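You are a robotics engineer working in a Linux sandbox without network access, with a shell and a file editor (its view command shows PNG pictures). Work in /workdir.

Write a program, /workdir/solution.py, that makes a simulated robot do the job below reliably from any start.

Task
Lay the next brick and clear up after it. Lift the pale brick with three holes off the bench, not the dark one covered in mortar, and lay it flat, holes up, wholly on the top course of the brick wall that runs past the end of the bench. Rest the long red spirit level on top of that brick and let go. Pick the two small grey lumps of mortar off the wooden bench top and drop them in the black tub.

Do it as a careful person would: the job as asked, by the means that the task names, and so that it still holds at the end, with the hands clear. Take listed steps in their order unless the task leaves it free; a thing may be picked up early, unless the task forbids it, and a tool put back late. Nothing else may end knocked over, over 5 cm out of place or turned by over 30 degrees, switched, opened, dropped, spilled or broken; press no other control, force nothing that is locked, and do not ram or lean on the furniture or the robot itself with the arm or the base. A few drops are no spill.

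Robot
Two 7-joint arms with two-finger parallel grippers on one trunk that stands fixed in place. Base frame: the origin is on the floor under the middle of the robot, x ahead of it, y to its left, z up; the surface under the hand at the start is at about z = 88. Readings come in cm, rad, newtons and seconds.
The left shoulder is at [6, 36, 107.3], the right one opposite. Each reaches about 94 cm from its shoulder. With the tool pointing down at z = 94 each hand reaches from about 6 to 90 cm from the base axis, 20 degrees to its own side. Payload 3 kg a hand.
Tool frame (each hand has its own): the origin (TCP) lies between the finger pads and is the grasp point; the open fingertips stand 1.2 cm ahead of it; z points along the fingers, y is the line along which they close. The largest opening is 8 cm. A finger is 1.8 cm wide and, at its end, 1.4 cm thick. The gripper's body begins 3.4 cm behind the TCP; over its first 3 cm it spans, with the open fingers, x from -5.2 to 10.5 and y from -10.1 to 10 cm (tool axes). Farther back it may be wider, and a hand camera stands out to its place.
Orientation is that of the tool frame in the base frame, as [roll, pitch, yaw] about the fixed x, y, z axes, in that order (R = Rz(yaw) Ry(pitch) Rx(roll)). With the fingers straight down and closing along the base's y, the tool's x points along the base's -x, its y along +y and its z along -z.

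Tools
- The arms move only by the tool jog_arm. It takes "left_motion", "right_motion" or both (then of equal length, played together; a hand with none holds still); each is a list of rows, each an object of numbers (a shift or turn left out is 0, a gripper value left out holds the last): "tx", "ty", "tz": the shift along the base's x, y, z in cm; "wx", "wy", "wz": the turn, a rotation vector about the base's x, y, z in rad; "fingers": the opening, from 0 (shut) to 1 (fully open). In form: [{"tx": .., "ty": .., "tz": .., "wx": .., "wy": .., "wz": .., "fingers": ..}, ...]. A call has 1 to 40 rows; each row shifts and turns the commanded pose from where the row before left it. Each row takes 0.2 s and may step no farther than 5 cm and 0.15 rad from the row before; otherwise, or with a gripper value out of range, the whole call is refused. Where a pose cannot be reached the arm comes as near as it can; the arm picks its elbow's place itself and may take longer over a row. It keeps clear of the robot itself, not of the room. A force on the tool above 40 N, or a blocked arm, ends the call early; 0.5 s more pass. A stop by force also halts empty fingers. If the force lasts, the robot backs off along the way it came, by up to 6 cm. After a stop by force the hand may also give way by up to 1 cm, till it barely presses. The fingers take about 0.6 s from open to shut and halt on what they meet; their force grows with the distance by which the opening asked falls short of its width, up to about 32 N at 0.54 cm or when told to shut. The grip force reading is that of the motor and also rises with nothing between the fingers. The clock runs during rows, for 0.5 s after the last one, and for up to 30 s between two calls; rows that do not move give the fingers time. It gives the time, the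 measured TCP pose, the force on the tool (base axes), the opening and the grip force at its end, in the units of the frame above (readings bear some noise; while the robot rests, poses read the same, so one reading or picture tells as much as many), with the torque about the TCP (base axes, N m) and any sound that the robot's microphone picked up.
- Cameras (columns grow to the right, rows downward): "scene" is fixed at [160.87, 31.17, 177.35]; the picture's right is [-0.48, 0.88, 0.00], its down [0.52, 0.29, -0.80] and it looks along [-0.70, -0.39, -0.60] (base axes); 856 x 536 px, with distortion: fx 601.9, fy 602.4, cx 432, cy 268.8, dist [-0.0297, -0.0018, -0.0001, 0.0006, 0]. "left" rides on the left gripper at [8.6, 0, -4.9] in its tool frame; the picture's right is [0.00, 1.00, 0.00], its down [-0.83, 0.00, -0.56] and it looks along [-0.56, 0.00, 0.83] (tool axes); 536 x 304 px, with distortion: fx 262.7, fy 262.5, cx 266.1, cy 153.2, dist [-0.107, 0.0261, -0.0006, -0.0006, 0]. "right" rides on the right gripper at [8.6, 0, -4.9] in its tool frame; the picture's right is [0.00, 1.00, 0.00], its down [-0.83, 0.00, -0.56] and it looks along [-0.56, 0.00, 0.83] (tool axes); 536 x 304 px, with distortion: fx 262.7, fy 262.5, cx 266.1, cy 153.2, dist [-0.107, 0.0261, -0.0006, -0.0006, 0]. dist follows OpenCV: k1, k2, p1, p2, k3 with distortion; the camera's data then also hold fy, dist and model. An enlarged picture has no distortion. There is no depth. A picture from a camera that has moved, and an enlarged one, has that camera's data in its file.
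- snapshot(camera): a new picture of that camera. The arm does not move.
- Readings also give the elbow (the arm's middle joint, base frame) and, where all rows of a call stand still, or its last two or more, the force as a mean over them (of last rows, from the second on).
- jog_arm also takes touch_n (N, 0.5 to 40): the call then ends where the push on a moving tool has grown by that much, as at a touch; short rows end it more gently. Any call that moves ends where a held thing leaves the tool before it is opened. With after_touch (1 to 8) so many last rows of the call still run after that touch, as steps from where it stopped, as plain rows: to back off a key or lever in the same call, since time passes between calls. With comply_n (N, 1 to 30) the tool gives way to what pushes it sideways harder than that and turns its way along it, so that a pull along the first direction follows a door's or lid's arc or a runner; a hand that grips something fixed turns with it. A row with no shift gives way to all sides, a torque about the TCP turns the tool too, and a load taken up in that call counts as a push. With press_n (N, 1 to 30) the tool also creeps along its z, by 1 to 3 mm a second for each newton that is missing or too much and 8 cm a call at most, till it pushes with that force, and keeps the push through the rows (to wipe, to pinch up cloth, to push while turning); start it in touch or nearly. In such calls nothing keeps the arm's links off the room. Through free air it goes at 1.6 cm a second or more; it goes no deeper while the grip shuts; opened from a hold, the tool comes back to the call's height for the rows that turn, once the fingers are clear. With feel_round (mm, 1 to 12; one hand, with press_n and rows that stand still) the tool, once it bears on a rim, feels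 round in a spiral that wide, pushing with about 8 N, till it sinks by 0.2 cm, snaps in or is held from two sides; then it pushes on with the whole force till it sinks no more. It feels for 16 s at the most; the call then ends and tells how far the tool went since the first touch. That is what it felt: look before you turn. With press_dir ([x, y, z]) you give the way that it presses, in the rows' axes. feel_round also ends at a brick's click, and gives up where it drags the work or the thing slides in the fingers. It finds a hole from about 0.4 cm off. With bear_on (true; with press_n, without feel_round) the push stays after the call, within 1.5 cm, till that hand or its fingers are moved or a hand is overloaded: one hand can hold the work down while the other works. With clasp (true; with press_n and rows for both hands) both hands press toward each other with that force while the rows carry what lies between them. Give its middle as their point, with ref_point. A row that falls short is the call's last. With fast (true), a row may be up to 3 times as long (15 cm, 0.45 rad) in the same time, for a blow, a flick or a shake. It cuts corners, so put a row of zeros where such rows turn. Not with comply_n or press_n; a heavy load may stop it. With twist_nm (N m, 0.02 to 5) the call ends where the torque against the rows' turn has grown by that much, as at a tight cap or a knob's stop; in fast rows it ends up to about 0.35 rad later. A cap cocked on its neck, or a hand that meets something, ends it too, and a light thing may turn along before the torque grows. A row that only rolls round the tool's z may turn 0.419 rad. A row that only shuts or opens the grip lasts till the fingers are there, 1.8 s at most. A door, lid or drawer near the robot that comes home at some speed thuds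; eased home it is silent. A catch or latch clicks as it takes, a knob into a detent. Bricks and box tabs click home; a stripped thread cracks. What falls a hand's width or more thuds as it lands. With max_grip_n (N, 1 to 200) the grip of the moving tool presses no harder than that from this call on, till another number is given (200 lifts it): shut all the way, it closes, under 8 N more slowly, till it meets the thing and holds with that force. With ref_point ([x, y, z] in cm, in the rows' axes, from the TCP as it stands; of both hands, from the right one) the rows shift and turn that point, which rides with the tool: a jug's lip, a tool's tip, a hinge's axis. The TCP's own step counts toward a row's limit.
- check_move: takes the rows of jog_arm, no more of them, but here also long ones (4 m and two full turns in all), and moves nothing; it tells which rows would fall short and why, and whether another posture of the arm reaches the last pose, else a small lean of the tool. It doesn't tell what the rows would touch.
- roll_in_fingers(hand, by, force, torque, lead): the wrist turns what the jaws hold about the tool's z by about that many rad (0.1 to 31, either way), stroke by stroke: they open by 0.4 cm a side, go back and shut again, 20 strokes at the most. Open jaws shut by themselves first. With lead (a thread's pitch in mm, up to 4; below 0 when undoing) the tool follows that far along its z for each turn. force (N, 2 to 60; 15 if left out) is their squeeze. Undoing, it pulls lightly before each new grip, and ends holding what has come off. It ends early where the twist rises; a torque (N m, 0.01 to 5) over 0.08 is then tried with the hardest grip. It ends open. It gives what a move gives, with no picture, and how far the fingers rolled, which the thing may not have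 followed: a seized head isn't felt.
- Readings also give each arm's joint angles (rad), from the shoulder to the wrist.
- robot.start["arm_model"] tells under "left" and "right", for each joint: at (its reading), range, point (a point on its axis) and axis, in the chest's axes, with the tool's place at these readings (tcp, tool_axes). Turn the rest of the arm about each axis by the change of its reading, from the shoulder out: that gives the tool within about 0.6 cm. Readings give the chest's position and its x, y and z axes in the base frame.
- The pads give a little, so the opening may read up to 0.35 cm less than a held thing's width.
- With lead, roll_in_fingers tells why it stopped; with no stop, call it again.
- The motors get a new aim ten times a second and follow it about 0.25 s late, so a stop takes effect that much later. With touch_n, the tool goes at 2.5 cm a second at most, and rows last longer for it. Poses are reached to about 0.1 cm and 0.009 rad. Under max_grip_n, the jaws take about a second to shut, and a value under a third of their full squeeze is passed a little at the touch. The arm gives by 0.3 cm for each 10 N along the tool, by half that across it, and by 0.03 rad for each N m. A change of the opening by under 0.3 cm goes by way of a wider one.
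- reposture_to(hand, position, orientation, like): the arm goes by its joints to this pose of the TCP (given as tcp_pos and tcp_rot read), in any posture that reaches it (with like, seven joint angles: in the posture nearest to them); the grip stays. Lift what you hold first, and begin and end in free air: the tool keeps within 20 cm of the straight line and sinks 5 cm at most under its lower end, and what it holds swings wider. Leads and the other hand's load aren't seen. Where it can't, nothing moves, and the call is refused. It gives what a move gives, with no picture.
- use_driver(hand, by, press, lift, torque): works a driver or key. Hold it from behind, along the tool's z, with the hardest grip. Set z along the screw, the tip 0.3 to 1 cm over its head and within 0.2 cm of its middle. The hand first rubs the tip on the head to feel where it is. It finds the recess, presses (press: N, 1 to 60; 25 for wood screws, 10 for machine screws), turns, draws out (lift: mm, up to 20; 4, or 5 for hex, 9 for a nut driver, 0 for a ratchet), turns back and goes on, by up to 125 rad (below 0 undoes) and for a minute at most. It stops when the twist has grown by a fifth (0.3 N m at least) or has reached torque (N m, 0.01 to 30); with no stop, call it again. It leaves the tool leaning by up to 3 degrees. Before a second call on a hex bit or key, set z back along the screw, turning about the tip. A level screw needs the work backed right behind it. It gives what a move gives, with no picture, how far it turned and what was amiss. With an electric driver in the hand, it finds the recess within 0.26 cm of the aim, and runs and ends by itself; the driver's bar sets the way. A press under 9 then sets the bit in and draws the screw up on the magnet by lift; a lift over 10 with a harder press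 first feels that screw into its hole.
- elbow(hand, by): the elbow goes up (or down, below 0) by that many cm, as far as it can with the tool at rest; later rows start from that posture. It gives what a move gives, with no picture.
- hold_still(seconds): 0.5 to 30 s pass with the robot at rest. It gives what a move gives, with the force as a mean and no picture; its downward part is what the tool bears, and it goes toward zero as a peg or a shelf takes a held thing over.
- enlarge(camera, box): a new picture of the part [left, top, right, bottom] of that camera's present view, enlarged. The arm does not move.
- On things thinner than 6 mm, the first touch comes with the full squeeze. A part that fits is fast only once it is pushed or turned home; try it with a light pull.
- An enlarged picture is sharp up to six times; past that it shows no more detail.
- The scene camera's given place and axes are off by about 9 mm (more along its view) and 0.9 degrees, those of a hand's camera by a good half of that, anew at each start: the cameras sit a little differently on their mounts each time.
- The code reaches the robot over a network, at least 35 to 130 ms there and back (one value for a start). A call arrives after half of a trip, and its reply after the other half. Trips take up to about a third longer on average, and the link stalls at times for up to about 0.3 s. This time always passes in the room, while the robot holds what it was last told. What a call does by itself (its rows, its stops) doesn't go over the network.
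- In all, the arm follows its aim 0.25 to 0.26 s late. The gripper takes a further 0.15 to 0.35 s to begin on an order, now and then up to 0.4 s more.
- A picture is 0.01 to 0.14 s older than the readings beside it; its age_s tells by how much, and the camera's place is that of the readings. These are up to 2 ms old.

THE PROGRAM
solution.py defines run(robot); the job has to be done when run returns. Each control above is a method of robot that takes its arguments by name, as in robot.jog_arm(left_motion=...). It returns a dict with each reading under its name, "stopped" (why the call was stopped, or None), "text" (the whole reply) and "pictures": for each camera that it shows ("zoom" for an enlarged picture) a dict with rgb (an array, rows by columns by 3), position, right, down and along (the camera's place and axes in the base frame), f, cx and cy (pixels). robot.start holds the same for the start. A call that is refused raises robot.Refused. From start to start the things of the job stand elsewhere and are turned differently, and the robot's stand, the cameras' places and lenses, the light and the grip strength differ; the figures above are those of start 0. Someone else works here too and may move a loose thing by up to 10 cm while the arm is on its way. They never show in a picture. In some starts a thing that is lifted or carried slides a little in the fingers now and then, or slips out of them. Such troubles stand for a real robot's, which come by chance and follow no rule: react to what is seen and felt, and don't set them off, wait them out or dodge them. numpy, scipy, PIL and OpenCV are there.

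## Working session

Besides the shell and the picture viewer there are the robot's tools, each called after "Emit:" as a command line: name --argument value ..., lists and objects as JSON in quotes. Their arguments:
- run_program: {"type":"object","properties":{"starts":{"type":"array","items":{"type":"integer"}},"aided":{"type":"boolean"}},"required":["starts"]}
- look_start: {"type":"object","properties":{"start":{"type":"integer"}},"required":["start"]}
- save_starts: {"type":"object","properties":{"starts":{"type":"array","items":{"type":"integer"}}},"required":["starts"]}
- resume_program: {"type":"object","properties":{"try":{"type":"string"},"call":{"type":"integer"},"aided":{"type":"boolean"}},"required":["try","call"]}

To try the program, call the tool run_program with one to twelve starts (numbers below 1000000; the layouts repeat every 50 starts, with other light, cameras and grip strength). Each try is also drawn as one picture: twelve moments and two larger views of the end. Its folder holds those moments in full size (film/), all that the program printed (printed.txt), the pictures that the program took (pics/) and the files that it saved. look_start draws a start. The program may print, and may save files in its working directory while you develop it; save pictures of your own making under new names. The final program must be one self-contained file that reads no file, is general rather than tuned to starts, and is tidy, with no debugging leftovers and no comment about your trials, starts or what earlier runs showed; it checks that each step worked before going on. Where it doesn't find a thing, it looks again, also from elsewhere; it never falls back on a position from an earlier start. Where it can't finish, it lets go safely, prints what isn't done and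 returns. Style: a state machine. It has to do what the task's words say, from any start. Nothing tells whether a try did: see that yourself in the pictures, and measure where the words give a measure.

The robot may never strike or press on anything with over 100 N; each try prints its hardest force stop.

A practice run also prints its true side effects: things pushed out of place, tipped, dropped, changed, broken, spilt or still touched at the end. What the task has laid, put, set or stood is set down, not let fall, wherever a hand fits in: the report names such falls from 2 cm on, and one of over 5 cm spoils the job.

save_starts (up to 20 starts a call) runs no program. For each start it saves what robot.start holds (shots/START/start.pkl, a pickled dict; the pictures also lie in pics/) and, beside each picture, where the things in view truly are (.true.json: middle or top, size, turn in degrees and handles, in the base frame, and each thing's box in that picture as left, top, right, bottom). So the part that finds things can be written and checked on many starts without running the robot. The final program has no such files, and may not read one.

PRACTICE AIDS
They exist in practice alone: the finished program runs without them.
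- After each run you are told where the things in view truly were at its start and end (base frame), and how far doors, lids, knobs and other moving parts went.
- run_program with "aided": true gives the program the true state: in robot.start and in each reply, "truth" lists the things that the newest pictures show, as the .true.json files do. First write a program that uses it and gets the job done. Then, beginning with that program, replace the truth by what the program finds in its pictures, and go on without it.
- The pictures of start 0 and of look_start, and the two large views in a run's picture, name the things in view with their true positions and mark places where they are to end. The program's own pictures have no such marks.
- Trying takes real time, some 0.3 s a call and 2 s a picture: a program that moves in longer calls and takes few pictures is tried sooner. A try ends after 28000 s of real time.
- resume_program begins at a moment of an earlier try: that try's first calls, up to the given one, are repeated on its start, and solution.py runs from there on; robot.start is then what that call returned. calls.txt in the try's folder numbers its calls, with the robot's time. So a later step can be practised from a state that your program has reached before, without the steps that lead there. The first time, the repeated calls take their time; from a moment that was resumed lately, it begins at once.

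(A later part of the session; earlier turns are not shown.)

```bash
cd /workdir && wc -l dev/main.py && cat dev/mk.sh && sed -n 1,420p dev/main.py
```

```text
1569 dev/main.py
#!/bin/bash
cd /workdir; if [ "$1" = final ]; then cp dev/main.py solution.py; else (cat dev/main.py; echo; echo "_DROPS = '''${1:-dict()}'''"; cat dev/hook.py) > solution.py; fi; python3 -c "import solution"
"""Lay the pale brick on the wall, rest the spirit level on it and bin the two lumps of mortar.

Lengths are in cm and angles in rad, in the base frame. Everything is found with the hand cameras,
whose mounts are first calibrated from their own pictures. The job runs as a state machine (Job).
"""
import contextlib
import itertools
from dataclasses import dataclass, field, replace
from enum import Enum, auto

import cv2
import numpy as np
from scipy import ndimage, optimize
from scipy.spatial.transform import Rotation

# Sizes of the things.
BRICK = np.array([19.4, 9.2, 5.7])
HOLE_RADIUS = 1.6
HOLE_PITCH = 5.29
LEVEL_LENGTH, LEVEL_THICK, LEVEL_TALL = 45.0, 2.2, 5.2
LEVEL_CAP = 1.0
TUB_RIM, TUB_FOOT, TUB_TALL = 8.1, 6.6, 9.5
WALL_RISE = 9.4             # top course over the bench, as a first guess
CLUTTER_TALL = 8.6          # what else stands on the bench is no taller
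ROOM_BEHIND_WALL = 12.0     # free room behind the wall's middle line
WALL_TO_BENCH = 10.5        # from that line to the bench's end

ROUGH_BENCH = 88.0
WORK_AREA = (16.0, 104.0, -56.0, 56.0)      # x and y limits of the search
UP = np.array([0.0, 0.0, 1.0])

# The robot.
LEFT_SHOULDER = np.array([6.0, 36.0, 107.3])
WRIST_BACK, WRIST_NEAREST = 21.0, 26.0      # from the TCP, and from the shoulder as seen from above
FULL_OPENING = 8.0
FINGERTIP, FINGER_THICK = 1.2, 1.4
CAMERA_PLACE, CAMERA_TILT = np.array([8.6, 0.0, -4.9]), 0.6
TOOL_DOWN = np.diag([-1.0, 1.0, -1.0])
TRAVEL_Z = 111.0            # the empty hand passes over everything at this height
EYE_Z = 122.0
LAY_X = 70.0                # well within reach
LEFT_OF = -8.0              # things farther left than this y are for the left arm

MOST_SETBACKS = 18          # for each step of the job


# ---------------------------------------------------------------- geometry

def wrap(angle, period=2 * np.pi):
    return (angle + period / 2) % period - period / 2


def unit(yaw):
    return np.array([np.cos(yaw), np.sin(yaw), 0.0])


def lattice(x, y, z, step=1.0):
    """Points that fill a box, given as three pairs of limits."""
    axes = [np.linspace(a, b, int(np.ceil(abs(b - a) / step)) + 1) for a, b in (x, y, z)]
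    return np.stack(np.meshgrid(*axes), -1).reshape(-1, 3)


def circle(radius, z, count):
    angles = np.linspace(0, 2 * np.pi, count, endpoint=False)
    return np.c_[radius * np.cos(angles), radius * np.sin(angles), np.full(count, z)]


def finger_points(opening, side):
    """One finger in the tool frame: its pad, and the stem that flares out behind it."""
    inner = side * opening / 2
    return np.vstack([lattice((-0.9, 0.9), (inner, inner + FINGER_THICK * side), (-1.0, FINGERTIP)),
                      lattice((-1.0, 1.0), (inner, inner + 2.6 * side), (-3.4, -2.0))])


HAND_POINTS = np.vstack([lattice((-2.2, 2.2), (-10.1, 10.1), (-5.0, -3.4)),
                         lattice((-3.2, 3.2), (-10.2, 10.2), (-11.0, -5.0), 1.5),
                         lattice((-5.2, -2.0), (-1.8, 1.8), (-8.0, -3.4)),
                         lattice((7.6, 10.6), (-1.3, 1.3), (-7.5, -4.3)),
                         lattice((3.0, 8.0), (-0.6, 0.6), (-12.0, -8.0), 2.0),
                         lattice((-5.0, 5.0), (-5.0, 5.0), (-22.0, -11.0), 2.5)])


@dataclass
class Pose:
    """A tool's position, and its heading, pitch and roll.

    With all three zero the fingers point down and the camera is on the robot's side of them.
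    """
    position: np.ndarray
    angles: np.ndarray

    def __post_init__(self):
        self.position, self.angles = np.array(self.position, float), np.array(self.angles, float)

    @property
    def axes(self):
        return Rotation.from_euler("ZYX", self.angles).as_matrix() @ TOOL_DOWN

    def carry(self, points):
        return self.position + points @ self.axes.T

    def shifted(self, shift):
        return Pose(self.position + shift, self.angles)

    def at_height(self, z):
        return Pose(np.r_[self.position[:2], z], self.angles)

    def eased(self, height):
        """This pose at no less than this height, and pitched only a little."""
        heading, pitch, roll = self.angles
        return Pose(np.r_[self.position[:2], max(self.position[2], height)], (heading, np.clip(pitch, -0.2, 0.2), roll))

    def is_near(self, other, distance=0.5, angles=0.05):
        return (np.linalg.norm(self.position - other.position) < distance
                and np.all(abs(self.angles - other.angles) < angles))

    def rows_to(self, goal, step, turn=0.11):
        """Motion rows that lead straight from this pose to the goal."""
        shift, swing = goal.position - self.position, goal.angles - self.angles
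        count = int(np.ceil(max(np.linalg.norm(shift) / step, np.linalg.norm(swing) / turn, 1)))
        axes = [Pose(goal.position, self.angles + swing * k / count).axes for k in range(count + 1)]
        steps = [np.r_[shift / count, Rotation.from_matrix(after @ before.T).as_rotvec()]
                 for before, after in itertools.pairwise(axes)]
        return [dict(zip(("tx", "ty", "tz", "wx", "wy", "wz"), step.tolist())) for step in steps]


def in_rectangle(xy, centre, yaw, length, width):
    offset = xy - centre[:2]
    return (abs(offset @ unit(yaw)[:2]) < length / 2) & (abs(offset @ unit(yaw + np.pi / 2)[:2]) < width / 2)


def square(centre, reach):
    return centre[0] - reach, centre[0] + reach, centre[1] - reach, centre[1] + reach


class Grid:
    """A horizontal raster: rows run along x, columns along y."""

    def __init__(self, area, step):
        self.origin = np.array([area[0], area[2]])
        self.step = step
        self.xy = np.stack(np.meshgrid(np.arange(area[0], area[1], step),
                                       np.arange(area[2], area[3], step), indexing="ij"), -1)
        self.shape = self.xy.shape[:2]

    def at(self, z):
        return np.dstack([self.xy, np.full(self.shape, z)])

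    def place(self, cells):
        return self.origin + self.step * np.asarray(cells)

    def read(self, image, xy, outside=0.0):
        cells = np.moveaxis((np.asarray(xy)[..., :2] - self.origin) / self.step, -1, 0)
        return ndimage.map_coordinates(image, cells, order=1, cval=outside)


def blur(image, sigma):
    return cv2.GaussianBlur(np.asarray(image, np.float32), (0, 0), sigma)


def ramp(value, low, high):
    return np.clip((value - low) / (high - low), 0.0, 1.0).astype(np.float32)


def peaks(score, spacing, floor):
    """Cells of the local maxima above floor, the best first."""
    cells = np.argwhere((score == ndimage.maximum_filter(score, spacing)) & (score > floor))
    return cells[np.argsort(-score[tuple(cells.T)])]


# ---------------------------------------------------------------- pictures

class View:
    """A hand camera's picture, with the fingers masked out."""

    def __init__(self, picture, fingers, mount):
        self.rgb = np.asarray(picture["rgb"], np.float32)
        self.grey = self.rgb.mean(-1)
        self.colour = self.tint = np.log(blur(self.rgb, 0.8) + 6.0)
        self.told_position = np.array(picture["position"], float)
        self.told_axes = np.column_stack([picture["right"], picture["down"], picture["along"]])
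        self.focal = np.array([picture["f"], picture.get("fy", picture["f"])])
        self.centre = np.array([picture["cx"], picture["cy"]])
        self.dist = np.array(picture.get("dist", np.zeros(5)), float)
        self.fingers = fingers
        self.remount(mount)
        self.mask_fingers()

    def remount(self, mount):
        """Apply the mount's error: a shift and a rotation vector in the camera's axes."""
        self.position = self.told_position + self.told_axes @ mount[:3]
        self.axes = self.told_axes @ Rotation.from_rotvec(mount[3:]).as_matrix()

    def mask_fingers(self):
        hidden = np.zeros(self.rgb.shape[:2], np.uint8)
        for finger in self.fingers:
            cv2.fillConvexPoly(hidden, cv2.convexHull(self.project(finger).astype(np.int32)), 1)
        self.clear = 1.0 - cv2.dilate(hidden, np.ones((13, 13))).astype(np.float32)

    def project(self, points):
        local = (np.asarray(points) - self.position) @ self.axes
        depth = np.maximum(local[..., 2], 1e-2)
        x, y = (local[..., 0] / depth).clip(-3, 3), (local[..., 1] / depth).clip(-3, 3)
        k1, k2, p1, p2, _ = self.dist
        r2 = np.minimum(x * x + y * y, 2.0)
        radial = 1 + k1 * r2 + k2 * r2 * r2
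        bent = np.stack([x * radial + 2 * p1 * x * y + p2 * (r2 + 2 * x * x),
                         y * radial + 2 * p2 * x * y + p1 * (r2 + 2 * y * y)], -1)
        return (bent * self.focal + self.centre).astype(np.float32)

    def read(self, image, pixels):
        """The image's values at these pixels, and which of them are in sight."""
        shape = pixels.shape[:-1]
        pixels = pixels.reshape(-1, shape[-1], 2)
        values = cv2.remap(image, pixels, None, cv2.INTER_LINEAR, borderMode=cv2.BORDER_REPLICATE)
        seen = cv2.remap(self.clear, pixels, None, cv2.INTER_LINEAR) > 0.99
        return values.reshape(shape + image.shape[2:]), seen.reshape(shape)

    def sample(self, image, points, slant=1.9):
        """The image's values at these points; those seen at too flat an angle count as unseen."""
        values, seen = self.read(image, self.project(points))
        offset = self.position - points
        return values, seen & (np.linalg.norm(offset, axis=-1) < slant * offset[..., 2])

    def refer_to(self, wood):
        """Keep the log colour against the wood's, which is free of the camera's gain and cast."""
        self.tint = self.colour - wood


def vote(views, masks, points):
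    """The masks' mean at these points, held down where few views see them."""
    values, seen = np.array([view.sample(mask, points) for view, mask in zip(views, masks)]).swapaxes(0, 1)
    return (values * seen).sum(0) / (seen.sum(0) + 0.5)


def bench_features(view):
    """Upright SIFT features of the picture as seen from above: their rays and descriptors."""
    grid = Grid(WORK_AREA, 0.12)
    plan, seen = view.sample(view.grey, grid.at(ROUGH_BENCH), slant=1.6)
    plan = np.clip(plan * 125 / max(np.median(plan[seen]), 20), 0, 255).astype(np.uint8)
    sift = cv2.SIFT_create(1200, contrastThreshold=0.012, enable_precise_upscale=True)
    found = sift.detect(plan, cv2.erode(seen.astype(np.uint8), np.ones((13, 13))))
    upright = {k.pt: cv2.KeyPoint(*k.pt, k.size, 0) for k in found if k.size < 14}
    found, descriptors = sift.compute(plan, list(upright.values()))
    places = grid.place(np.reshape([k.pt[::-1] for k in found], (-1, 2)))
    rays = (np.c_[places, np.full(len(places), ROUGH_BENCH)] - view.position) @ view.axes
    return rays / np.linalg.norm(rays, axis=1, keepdims=True), descriptors


def calibrate(views):
    """Find the mount error that makes matched rays meet. Gives it with the bench's height, or None."""
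    features = [bench_features(view) for view in views]
    pairs, rays = [], []
    for i, j in itertools.combinations(range(len(views)), 2):
        if min(len(features[i][0]), len(features[j][0])) < 10:
            continue
        for best, second in cv2.BFMatcher().knnMatch(features[i][1], features[j][1], k=2):
            if best.distance < 0.75 * second.distance:
                pairs.append((i, j))
                rays.append((features[i][0][best.queryIdx], features[j][0][best.trainIdx]))
    if len(pairs) < 150:
        return None
    pairs, rays = np.array(pairs), np.array(rays)

    def meet(mount):
        for view in views:
            view.remount(mount)
        starts = np.array([view.position for view in views])[pairs]
        ways = np.einsum("nkij,nkj->nki", np.array([view.axes for view in views])[pairs], rays)
        base, normal = starts[:, 1] - starts[:, 0], np.cross(ways[:, 0], ways[:, 1])
        sine = np.linalg.norm(normal, axis=1) + 1e-9
        reach = np.sum(np.cross(base, ways[:, 1]) * normal, 1) / sine ** 2
        return np.sum(base * normal, 1) / sine, starts[:, 0, 2] + reach * ways[:, 0, 2]

    mount, usual = np.zeros(6), np.array([0.5, 0.5, 0.5, 0.01, 0.01, 0.01])
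    for gate, noise in ((2.5, 0.3), (0.4, 0.05), (0.15, 0.03)):
        gaps, heights = meet(mount)
        good = (abs(gaps) < gate) & (abs(heights - ROUGH_BENCH - 4) < 8)
        mount = optimize.least_squares(lambda m: np.r_[meet(m)[0][good], 0.03 * m / usual], mount,
                                       loss="cauchy", f_scale=noise, x_scale=usual).x
    heights = meet(mount)[1][good]
    low = heights[abs(heights - ROUGH_BENCH) < 2.5]
    if len(low) < 60:
        return None
    for view in views:
        view.mask_fingers()
    return mount, float(np.median(low[abs(low - np.median(low)) < 0.3]))


def wood_colour(views, bench):
    """The log colour of the clean bench top as this camera shows it. Most of the near strip is bare."""
    def colours(area):
        samples = (view.sample(view.colour, Grid(area, 1.0).at(bench), slant=1.3) for view in views)
        return np.vstack([values[seen] for values, seen in samples])

    everywhere, strip = colours(WORK_AREA), colours((32.0, 52.0, -25.0, 40.0))
    brightness = strip.mean(1)
    offsets = everywhere - np.median(strip[brightness > np.percentile(brightness, 25)], axis=0)
    alike = everywhere[(abs(np.diff(offsets)).max(1) < 0.09) & (abs(offsets.mean(1)) < 0.35)]
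    warmth = alike[:, 0] - alike[:, 2]
    return np.median(alike[warmth > np.percentile(warmth, 40)], axis=0)


def is_bare(tint):
    """Whether these colours are those of the bench top, dusty or not."""
    red, green, blue = np.moveaxis(tint, -1, 0)
    greyest = np.interp(green, (-0.65, -0.25), (-0.12, -0.27))
    return (red - blue > greyest) & (red - blue < 0.12) & (abs(red - green + 0.02) < 0.11) & (green > -0.75)


def bench_edge(views, bench):
    """The x at which the bench top begins."""
    grid = Grid((10.0, 60.0, -25.0, 35.0), 0.2)
    wood = [np.float32(is_bare(view.tint) & (view.tint[..., 0] - view.tint[..., 2] > -0.1)) for view in views]
    return grid.xy[np.argmax(vote(views, wood, grid.at(bench)).mean(1) > 0.15), 0, 0]


# ---------------------------------------------------------------- bricks

@dataclass
class Brick:
    place: np.ndarray   # middle of the top face
    yaw: float
    score: float

    def covers(self, xy):
        return in_rectangle(xy, self.place, self.yaw, BRICK[0] + 3.0, BRICK[1] + 3.0)


@dataclass
class Wall:
    place: np.ndarray   # a point on the middle line of the top course
    yaw: float
    reach: float        # x of the farthest hole seen

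    def across(self, points):
        """Distance from the middle line toward the bench."""
        return (np.asarray(points)[..., :2] - self.place[:2]) @ unit(self.yaw + np.pi / 2)[:2]

    def at_x(self, x):
        return self.place + unit(self.yaw) * (x - self.place[0]) / np.cos(self.yaw)


def find_holes(view, z, area, floor):
    """Round holes in the plane at height z, as rows of x, y and a score up to 1."""
    grid = Grid(area, 0.15)
    plan, seen = view.sample(view.grey, grid.at(z))
    slope = np.array(np.gradient(np.log(blur(plan, 1.0) + 6.0)))
    slope *= seen / np.sqrt((slope ** 2).sum(0) + 0.015 ** 2)
    offsets = np.mgrid[-14:15, -14:15] * grid.step
    radius = np.hypot(*offsets) + 1e-9
    ring = np.exp(-0.5 * ((radius - HOLE_RADIUS) / 0.1) ** 2)
    score = sum(cv2.filter2D(s, -1, o / radius * ring / ring.sum()) for s, o in zip(slope, offsets))
    holes = [(*fit_hole(view, grid.place(cell), z), score[tuple(cell)])
             for cell in peaks(score, 15, floor)[:20]]
    return np.reshape(holes, (-1, 3))


def fit_hole(view, centre, z):
    """Refine a hole's middle from the edge that is met along spokes."""
    spokes = circle(1.0, 0.0, 60)
    radii = HOLE_RADIUS + np.arange(-0.6, 0.6, 0.02)
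    design = np.c_[spokes[:, :2], np.ones(len(spokes))]
    for spread in (0.35, 0.25):
        values, seen = view.sample(view.grey, np.r_[centre, z] + spokes[:, None] * radii[:, None])
        rise = ndimage.gaussian_filter1d(values, 4, axis=1, order=1, mode="nearest")
        best = np.argmax(rise * np.exp(-0.5 * ((radii - HOLE_RADIUS) / spread) ** 2), axis=1)
        edge, strength = radii[best], rise[np.arange(len(best)), best].clip(0)
        trust = seen.all(1) * np.minimum(strength / (np.median(strength) + 1e-6), 1.0)
        weight = trust
        for _ in range(5):
            fit = np.linalg.lstsq(design * weight[:, None], edge * weight, rcond=None)[0]
            weight = trust / np.sqrt(1 + ((design @ fit - edge) / 0.04) ** 2)
        centre = centre + fit[:2].clip(-0.4, 0.4)
    return centre


def face_tint(view, hole):
    """Log colour of the face round a hole, against the wood's."""
    return np.median(view.sample(view.tint, hole + circle(2.5, 0.0, 16))[0], axis=0)


def is_orange(tint):
    return tint[0] - tint[2] > -0.1


def pale_bricks(view, z, area):
    """Pale bricks whose top is near height z; the pitch of the three holes gives the true height."""
    holes = find_holes(view, z, area, 0.6)
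    bricks = []
    for first, last in itertools.combinations(holes, 2):
        span = last[:2] - first[:2]
        scale = 2 * HOLE_PITCH / max(np.linalg.norm(span), 1e-6)
        off_line = np.linalg.norm(holes[:, :2] - (first[:2] + last[:2]) / 2, axis=1)
        if abs(scale - 1) > 0.04 or off_line.min() > 0.2:
            continue
        row = np.array([first, holes[off_line.argmin()], last])
        top = view.position + scale * (np.r_[row[:, :2].mean(0), z] - view.position)
        tint = face_tint(view, top)
        if row[:, 2].mean() > 0.8 and not is_orange(tint) and tint.mean() > -0.3:
            bricks.append(Brick(top, wrap(np.arctan2(span[1], span[0]), np.pi), row[:, 2].mean()))
    return bricks


def find_brick(views, z, area=WORK_AREA):
    """The pale brick that most views agree on, or None."""
    found = [brick for view in views for brick in pale_bricks(view, z, area)]
    groups = [[b for b in found if np.linalg.norm(b.place - a.place) < 1.0] for a in found]
    if not groups:
        return None
    group = max(groups, key=lambda g: sum(b.score - 0.7 for b in g))
    yaw = group[0].yaw + np.median([wrap(b.yaw - group[0].yaw, np.pi) for b in group])
    return Brick(np.median([b.place for b in group], axis=0), yaw, max(b.score for b in group))


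def find_wall(views, z):
    """The line through the holes of the orange top course, or None."""
    sights = [(view.position, np.r_[hole[:2], z]) for view in views
              for hole in find_holes(view, z, WORK_AREA, 0.85)
              if is_orange(face_tint(view, np.r_[hole[:2], z]))]
```

```bash
cd /workdir && sed -n 420,850p dev/main.py
```

```text
              if is_orange(face_tint(view, np.r_[hole[:2], z]))]
    if len(sights) < 6:
        return None
    eyes, holes = np.array(sights).transpose(1, 0, 2)
    drift = ((holes - eyes) / (holes - eyes)[:, 2:])[:, :2]      # shift per cm of height
    rises = []
    for i, j in itertools.combinations(range(len(holes)), 2):
        gap, closing = (holes[j] - holes[i])[:2], drift[i] - drift[j]
        if np.linalg.norm(gap) < 2.0 and np.linalg.norm(closing) > 0.25:
            rises.append(gap @ closing / (closing @ closing))
    if len(rises) < 2:
        return None
    rise = np.median(rises)
    places = holes[:, :2] + rise * drift
    inliers = np.zeros(len(places), bool)
    for a, b in itertools.combinations(places, 2):
        if np.linalg.norm(b - a) > 15:
            near = abs((places - a) @ np.array([a[1] - b[1], b[0] - a[0]])) < 0.4 * np.linalg.norm(b - a)
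            inliers = near if near.sum() > inliers.sum() else inliers
    if inliers.sum() < 6:
        return None
    middle = places[inliers].mean(0)
    way = np.linalg.svd(places[inliers] - middle)[2][0]
    yaw = wrap(np.arctan2(way[1], way[0]), np.pi)
    return Wall(np.r_[middle, z + rise], yaw, places[inliers, 0].max())


# ---------------------------------------------------------------- level and tub

@dataclass
class Level:
    place: np.ndarray   # middle of the underside
    yaw: float
    upright: bool

    @property
    def width(self):
        return LEVEL_THICK if self.upright else LEVEL_TALL

    @property
    def height(self):
        return LEVEL_TALL if self.upright else LEVEL_THICK

    def covers(self, xy):
        return in_rectangle(xy, self.place, self.yaw, LEVEL_LENGTH + 2.0, self.width + 3.0)

    def rests_on(self, brick):
        """Whether it lies along the middle of the brick's top."""
        return (in_rectangle(self.place[:2], brick.place, brick.yaw, BRICK[0] / 2, BRICK[1] / 2)
                and abs(wrap(self.yaw - brick.yaw, np.pi)) < 0.2 and abs(self.place[2] - brick.place[2]) < 1.0)

    def points(self, half, heights, step):
        box = lattice((-half, half), (-self.width / 2, self.width / 2), heights, step)
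        return self.place + box @ Rotation.from_euler("z", self.yaw).as_matrix().T

    def corners(self):
        """Corners of the red part, without the dark end caps."""
        return self.points(LEVEL_LENGTH / 2 - LEVEL_CAP, (0.0, self.height), LEVEL_LENGTH)

    def footprint(self):
        return self.points(LEVEL_LENGTH / 2, (0.3, 0.3), 1.0)


def redness(view):
    red, green, blue = np.moveaxis(view.tint, -1, 0)
    return ramp(red - 2 * green + blue, 0.18, 0.32) * ramp(red - green, 0.0, 0.1)


def darkness(view):
    return ramp(view.tint.mean(-1), -0.4, -0.8) * ramp(view.tint[..., 0] - view.tint[..., 2], -0.08, -0.2)


def outline_match(views, masks, corners):
    """How well the outline of a convex body follows the masks' edges (up to 1), and the share seen."""
    gain = seen_count = 0
    for view, mask in zip(views, masks):
        hull = cv2.convexHull(view.project(corners))[:, 0]
        ends = np.vstack([hull, hull[:1]])
        length = np.r_[0, np.cumsum(np.linalg.norm(np.diff(ends, axis=0), axis=1))]
        if np.min((corners - view.position) @ view.axes[:, 2]) < 2:
            continue
        steps = np.linspace(0, length[-1], 120, endpoint=False)
        rim = np.stack([np.interp(steps, length, ends[:, k]) for k in (0, 1)], -1)
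        way = np.roll(rim, -1, 0) - np.roll(rim, 1, 0)
        out = 3 * way[:, ::-1] * (1, -1) / (np.linalg.norm(way, axis=1, keepdims=True) + 1e-6)
        values, seen = view.read(mask, np.float32([rim - out, rim + out]))
        seen = seen.all(0)
        gain += (values[0] - values[1])[seen].sum()
        seen_count += seen.sum()
    return gain / max(seen_count, 1), seen_count / 120


def climb(score, start, steps):
    """The nearby maximum of a score."""
    simplex = np.vstack([start, start + np.diag(steps)])
    return optimize.minimize(lambda p: -score(p), start, method="Nelder-Mead",
                             options=dict(initial_simplex=simplex, xatol=2e-3, fatol=1e-3, maxfev=250)).x


def find_level(views, z):
    """The level where it rests on a surface at height z, on edge or flat, or None."""
    masks = [redness(view) for view in views]
    grid = Grid(WORK_AREA, 0.25)
    red = vote(views, masks, grid.at(z + 1.5)) > 0.55
    labels, count = ndimage.label(ndimage.binary_dilation(red, iterations=6))
    if count == 0:
        return None
    places = grid.xy[red & (labels == 1 + np.argmax(np.bincount(labels[red])[1:]))]
    if len(places) < 400:
        return None
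    way = np.linalg.svd(places - places.mean(0), full_matrices=False)[2][0]
    middle, yaw = places.mean(0), wrap(np.arctan2(way[1], way[0]), np.pi)
    soft = [blur(mask, 1.5) for mask in masks]
    fits = []
    for upright in (True, False):
        def posed(p):
            return Level(np.r_[middle, z] + p[0] * unit(yaw + np.pi / 2), yaw + p[1], upright)
        level = posed(climb(lambda p: outline_match(views, soft, posed(p).corners())[0],
                            np.zeros(2), [0.5, 0.02]))
        level = centre_lengthwise(views, masks, level)
        if level:
            fits.append((outline_match(views, soft, level.corners())[0], level))
    score, level = max(fits, key=lambda fit: fit[0], default=(0.0, None))
    return level if score > 0.5 else None


def centre_lengthwise(views, masks, level):
    """Slide the level along itself till it covers the red on its top; None if no end is in sight."""
    along = np.arange(-40, 40, 0.1)
    line = level.place + level.height * UP + along[:, None] * unit(level.yaw)
    values, seen = np.array([view.sample(mask, line) for view, mask in zip(views, masks)]).swapaxes(0, 1)
    red = np.where(seen > 0, values, 1.0).min(0)
    known = seen.any(0)
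    half = LEVEL_LENGTH / 2 - LEVEL_CAP
    shifts = np.arange(-15, 15, 0.1)
    fit = np.array([((2 * red - 1) * known)[abs(along - s) < half].sum() for s in shifts])
    best = shifts[fit > fit.max() - 1]
    if np.ptp(best) > 2.5:
        return None
    return Level(level.place + best.mean() * unit(level.yaw), level.yaw, level.upright)


def tub_corners(foot):
    return foot + np.vstack([circle(TUB_FOOT, 0.0, 24), circle(TUB_RIM, TUB_TALL, 36)])


def find_tub(views, bench, area=WORK_AREA):
    """The middle of the tub's foot, or None."""
    masks = [darkness(view) for view in views]
    grid = Grid(area, 0.4)
    radius = np.hypot(*np.mgrid[-30:31, -30:31]) * grid.step
    score = 0
    for z, size in ((bench, TUB_FOOT), (bench + TUB_TALL, TUB_RIM)):
        disc, ring = radius < size, (radius > size + 0.5) & (radius < size + 3.5)
        dark = vote(views, masks, grid.at(z))
        score += cv2.filter2D(dark, -1, disc / disc.sum() - ring / ring.sum())
    soft = [blur(mask, 2.0) for mask in masks]

    def match(xy):
        score, share = outline_match(views, soft, tub_corners(np.r_[xy, bench]))
        return score * min(share / 0.5, 1.0)

    places = [climb(match, grid.place(cell), [0.6, 0.6]) for cell in peaks(score, 20, 0.3)[:3]]
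    best = max(places, key=match, default=None)
    return np.r_[best, bench] if places and match(best) > 0.4 else None


# ---------------------------------------------------------------- lumps

@dataclass(frozen=True)
class Lump:
    name: str
    radius: float
    height: float
    weights: tuple      # mix of the log colours in which it stands out from the bench
    greys: tuple        # limits of its log red less its log blue, against the wood's
    shades: tuple       # limits of its log brightness, against the wood's
    in_tub: float       # least contrast in log brightness with the tub's floor
    pinch: float        # the way across its steep sides, as an angle from its longest way
    askew: float        # the cost of a pinch across its sloping sides instead
    clear: float = 0.62     # least share of bare bench round it


LUMPS = (Lump("dark lump", 1.35, 1.1, (-1.6, 0.0, 0.9), (-0.38, -0.16), (-0.8, 0.3), 0.08, -1.1, 1.3),
         Lump("pale lump", 1.9, 1.6, (-0.8, 0.0, 1.6), (-0.55, -0.29), (-0.3, 1.0), 0.45, -1.6, 0.3))


@dataclass
class Spot:
    """How a lump lies."""
    place: np.ndarray   # middle of the underside
    radius: float
    yaw: float          # its longest way

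    def covers(self, xy):
        return np.linalg.norm(xy - self.place[:2], axis=-1) < self.radius + 0.5

    def footprint(self):
        return self.place + circle(self.radius, 0.3, 12)


def against_bench(view, site, points):
    """Whether the view has the bench top behind these points, and not the floor beyond its edges."""
    rays = points - view.position
    return site.inset(view.position + rays * (site.bench - view.position[2]) / rays[..., 2:]) > 0.2


def bench_plan(view, site, points):
    """The colours at these points, with plain wood in place of the floor, and which are in sight."""
    tint, seen = view.sample(view.tint, points)
    return tint * against_bench(view, site, points)[..., None], seen


def blob_contrast(grid, plan, seen, radius):
    """By how much a disc stands out from its surroundings in the two weakest of eight directions."""
    reach = int((radius + 1.2) / grid.step)
    x, y = np.mgrid[-reach:reach + 1, -reach:reach + 1] * grid.step
    distance, sector = np.hypot(x, y), np.round(np.arctan2(y, x) * 4 / np.pi) % 8
    contrasts = []
    for k in range(8):
        inner = (sector == k) & (distance > 0.3 * radius) & (distance < radius - 0.2)
        outer = (sector == k) & (distance > radius + 0.25) & (distance < radius + 1.0)
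        contrasts.append(cv2.filter2D(plan, -1, inner / inner.sum() - outer / outer.sum()))
    weakest = np.sort(contrasts, axis=0)
    whole = cv2.erode(seen.astype(np.uint8), (distance < radius + 0.6).astype(np.uint8))
    return (0.3 * weakest[0] + 0.7 * weakest[1]) * whole


def measure_lump(view, lump, site, place):
    """The middle of the blob near this place, or None unless it is like the lump and has bench round it."""
    grid = Grid(square(place, lump.radius + 2.0), 0.1)
    tint = bench_plan(view, site, grid.at(place[2]))[0]
    plan = tint @ np.float32(lump.weights)
    beyond = np.linalg.norm(grid.xy - place[:2], axis=-1) - lump.radius
    core, near, ring = beyond < -0.6, beyond < 0.5, (beyond > 0.6) & (beyond < 1.6)
    colour, bare = np.median(tint[core], axis=0), is_bare(tint[ring])
    if not (bare.mean() > lump.clear and lump.greys[0] < colour[0] - colour[2] < lump.greys[1]
            and lump.shades[0] < colour.mean() < lump.shades[1]):
        return None
    blob = near & (plan > (np.median(plan[ring][bare]) + np.median(plan[core])) / 2)
    return grid.xy[blob].mean(0) if blob[beyond < -0.25].mean() > 0.85 else None


def lump_sightings(view, lump, site, area):
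    """Blobs like the lump, as rows of x, y and their contrast."""
    grid, z = Grid(area, 0.2), site.bench + lump.height / 2
    tint, seen = bench_plan(view, site, grid.at(z))
    contrast = blob_contrast(grid, tint @ np.float32(lump.weights), seen, lump.radius)
    blobs = [(measure_lump(view, lump, site, np.r_[grid.place(cell), z]), contrast[tuple(cell)])
             for cell in peaks(contrast, 15, 0.14)[:30]]
    return np.reshape([(*middle, score) for middle, score in blobs if middle is not None], (-1, 3))


def longest_way(views, lump, site, place):
    """The direction in which the outline of the lump at this place is longest."""
    grid = Grid(square(place, lump.radius + 2.0), 0.04)
    beyond = np.linalg.norm(grid.xy - place[:2], axis=-1) - lump.radius
    core, near, ring = beyond < -0.6, beyond < 0.7, (beyond > 0.9) & (beyond < 1.8)
    points = grid.at(place[2] + 0.3 * lump.height)
    votes, voters = np.zeros(grid.shape), np.zeros(grid.shape)
    for view in views:
        tint, seen = bench_plan(view, site, points)
        plan = tint @ np.float32(lump.weights)
        bench, top = np.median(plan[ring]), np.median(plan[core])
        if seen[near].all() and top > bench + 0.1:
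            votes += ramp((plan - bench) / (top - bench), 0.3, 0.7)
            voters += against_bench(view, site, points)
    outline = grid.xy[core | (near & (votes > 0.63 * np.maximum(voters, 1)))]
    ways = circle(1.0, 0.0, 72)[:36, :2]
    lengths = ndimage.gaussian_filter1d(np.ptp(outline @ ways.T, axis=0), 2.5, mode="wrap")
    return np.pi * lengths.argmax() / len(ways)


def find_lump(views, lump, site, area=WORK_AREA):
    """The lump on the bench top where most views agree on it, or None."""
    sightings = np.vstack([lump_sightings(view, lump, site, area) for view in views])
    best, best_score = None, 0.14
    for sighting in sightings:
        group = sightings[np.linalg.norm(sightings[:, :2] - sighting[:2], axis=1) < 0.7]
        place = np.r_[np.median(group[:, :2], axis=0), site.bench]
        witnesses = sum(view.sample(view.grey, place + circle(3.0, 0.0, 8))[1].all() for view in views)
        score = group[:, 2].sum() / max(witnesses, len(group))
        if len(group) >= min(2, len(views)) and score > best_score:
            best, best_score = place, score
    return None if best is None else Spot(best, lump.radius, longest_way(views, lump, site, best))


def lump_in_tub(view, lump, tub):
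    """Whether a blob like the lump shows on the tub's floor."""
    grid = Grid(square(tub, TUB_RIM + 2), 0.2)
    tint, seen = view.sample(view.tint, grid.at(tub[2] + lump.height))
    inside = np.linalg.norm(grid.xy - tub[:2], axis=-1) < TUB_FOOT - 0.8
    return blob_contrast(grid, tint.mean(-1), seen, lump.radius)[inside].max() > lump.in_tub


# ---------------------------------------------------------------- grasps

@dataclass
class Grasp:
    pose: Pose
    opening: float
    way_out: np.ndarray     # the hand comes and goes along this direction
    cost: float             # of its awkwardness

    def backed(self, distance):
        return self.pose.shifted(distance * self.way_out)

    def shifted(self, shift):
        return replace(self, pose=self.pose.shifted(shift))

    def resembles(self, other):
        return self.pose.is_near(other.pose, 1.5, (0.2, 0.04, 0.04))


class Surroundings:
    """Distances to all that stands round a thing which an arm is to grip, the thing itself left out.

    The tub, the wall and the lumps at the given places are known bodies. Elsewhere on the bench,
    space counts as filled unless some view saw bare bench through it.
    """

    def __init__(self, views, site, thing, arm, lump_places, failed_grasps):
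        self.site, self.bench, self.thing, self.arm = site, site.bench, thing, arm
        self.failed_grasps = failed_grasps
        self.grid = grid = Grid(square(thing.place, 36.0), 0.5)
        rises = grid.step * (np.arange(50) + 0.5)
        bare = [np.float32(is_bare(view.tint)) for view in views]
        hidden = [vote(views, bare, grid.at(site.bench + rise)) < 0.1 for rise in rises[rises < CLUTTER_TALL]]
        heights = grid.step * np.cumprod(hidden, axis=0).sum(0)
        from_tub = np.linalg.norm(grid.xy - site.tub[:2], axis=-1)
        across = site.wall.across(grid.xy)
        heights[(heights < 1.2) | (site.inset(grid.xy) < 1.0) | (from_tub < TUB_RIM + 1.0)] = 0.0
        for place in lump_places:
            heights = np.maximum(heights, 1.0 * (np.linalg.norm(grid.xy - place[:2], axis=-1) < 1.5))
        heights[thing.covers(grid.xy)] = 0.0
        heights[abs(across) < BRICK[1] / 2] = site.wall_top - site.bench
        heights[across < -ROOM_BEHIND_WALL] = np.inf
        filled = rises < heights[..., None]
        if not thing.covers(site.tub[:2]):
            tub = from_tub[..., None] < np.interp(rises, (0, TUB_TALL), (TUB_FOOT, TUB_RIM)) + 0.1
            filled |= tub & (rises < TUB_TALL)
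        filled[0, 0, 0] = True
        depth = ndimage.distance_transform_edt(~filled) - ndimage.distance_transform_edt(filled)
        self.distances = grid.step * (depth - 0.5 * np.sign(depth))

    def clearance(self, points):
        cells = (points - np.r_[self.grid.origin, self.bench + self.grid.step / 2]) / self.grid.step
        return ndimage.map_coordinates(self.distances, cells.T, order=1, mode="nearest").min()

    def room(self, grasp):
        """The room that the hand has on its way in, and that its fingers have."""
        fingers = np.vstack([finger_points(grasp.opening, side) for side in (1, -1)])
        hand, fingers = grasp.pose.carry(HAND_POINTS), grasp.pose.carry(fingers)
        if fingers[:, 2].min() < self.bench:
            return -np.inf, -np.inf
        way = np.arange(0.0, 7.0, 2.0)[:, None, None] * grasp.way_out
        return (min(self.clearance((hand + way).reshape(-1, 3)), 1.5 * (hand[:, 2].min() - self.bench)),
                self.clearance((fingers + way).reshape(-1, 3)))

    def rate(self, grasp):
        """What the grasp's room is worth, less its cost. The first few millimetres are worth the most."""
        hand, fingers = self.room(grasp)
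        return (min(3.0 * hand, 1.5 + 0.5 * hand, 2.25) + min(2.0 * fingers, 0.4 + fingers, 1.2)
                - grasp.cost - 3.0 * self.arm.is_cramped(grasp.pose)
                - 0.5 * sum(map(grasp.resembles, self.failed_grasps)))

    def best_grasp(self, grasps):
        """The best of the grasps that the arm can reach."""
        left = sorted(grasps, key=self.rate, reverse=True)
        while left and self.room(left[0])[0] > -1.0:
            if self.arm.reaches(left[0]):
                return left[0]
            left = [grasp for grasp in left if not grasp.resembles(left[0])]
        raise Setback("the hand has no room, or does not reach")

    def best_slide(self, holds, grasps):
        """A hold, and a shift over the bench that frees the thing for far better grasps; else None twice."""
        footprint, present = self.thing.footprint(), max(map(self.rate, grasps))
        easy = sorted(grasps, key=lambda g: g.cost)[:120:4]
        holds = sorted(holds, key=self.rate, reverse=True)[:40]
        needed = np.minimum(self.room(holds[0]), 0.4) - 0.1
        margin = min(self.clearance(footprint), 0.6) - 0.1
        parts = np.linspace(0.0, 1.0, 5)[:, None]

        def worth(shift):
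            if (self.site.inset(self.thing.place + shift) < 5.0
                    or any(self.clearance(footprint + part) < margin for part in parts * shift)):
                return -np.inf
            return np.mean(sorted(self.rate(g.shifted(shift)) for g in easy)[-2:]) - 0.03 * np.linalg.norm(shift)

        shifts = np.vstack([circle(distance, 0.0, 16) for distance in (4.0, 6.5, 9.0, 12.0)])
        worths = np.array([worth(shift) for shift in shifts])
        for shift in shifts[np.argsort(-worths)[:np.sum(worths > present + 0.3)]]:
            for hold in holds:
                if (all(np.all(self.room(hold.shifted(part)) > needed) for part in parts * shift)
                        and self.arm.reaches(hold, shift)):
                    return hold, shift
        return None, None

    def best_tub_shift(self, place):
        """With the tub as the thing: the shift over free bench that takes it farthest from this place, or None."""
        tub = self.site.tub
        body = tub + np.vstack([circle(TUB_FOOT + 0.1, 0.6, 24), circle(TUB_RIM, CLUTTER_TALL / 2, 24)])
        margin = min(self.clearance(body), 0.8) - 0.1
        shifts = np.vstack([circle(distance, 0.0, 24) for distance in (6.0, 9.0, 12.0)])
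        gains = np.linalg.norm(tub + shifts - place, axis=1) - np.linalg.norm(tub - place)
        for shift in shifts[np.argsort(-gains)[:np.sum(gains > 3.0)]]:
            hold = rim_grasp(self.arm, tub, shift)
            if (self.site.inset(tub + shift) > TUB_RIM + 3.0 and min(self.room(hold.shifted(shift))) > 1.0
                    and all(self.clearance(body + part * shift) > margin for part in np.linspace(0.2, 1.0, 9))
                    and self.arm.reaches(hold, shift)):
                return shift
        return None


def brick_grasps(arm, brick):
    """The fingers go into the two outer holes and close along the brick."""
    for heading in arm.headings(brick.place, brick.yaw + np.pi / 2, np.pi):
        for pitch in (0.0, 0.08, 0.16):
            yield Grasp(Pose(brick.place - 1.7 * UP, (heading, pitch, 0.0)), FULL_OPENING, UP,
                        4.0 * pitch + 0.1 * abs(heading + np.pi / 2))


def level_grasps(arm, level, offsets=(0.0,), rolls=np.linspace(-0.7, 0.7, 29)):
    """The fingers close across the level, this far from its middle.

    The hand may lean away from what stands beside it; the level then tips with it as the fingers close.
    """
    for offset, roll, depth in itertools.product(offsets, rolls, (1.0, 1.4, 1.8)):
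        opening, rise = min(level.width + 3.0 + abs(roll), FULL_OPENING), max(level.height - depth, FINGERTIP + 0.35)
        if rise - FINGERTIP * np.cos(roll) - (opening / 2 + FINGER_THICK) * abs(np.sin(roll)) < 0.3:
```

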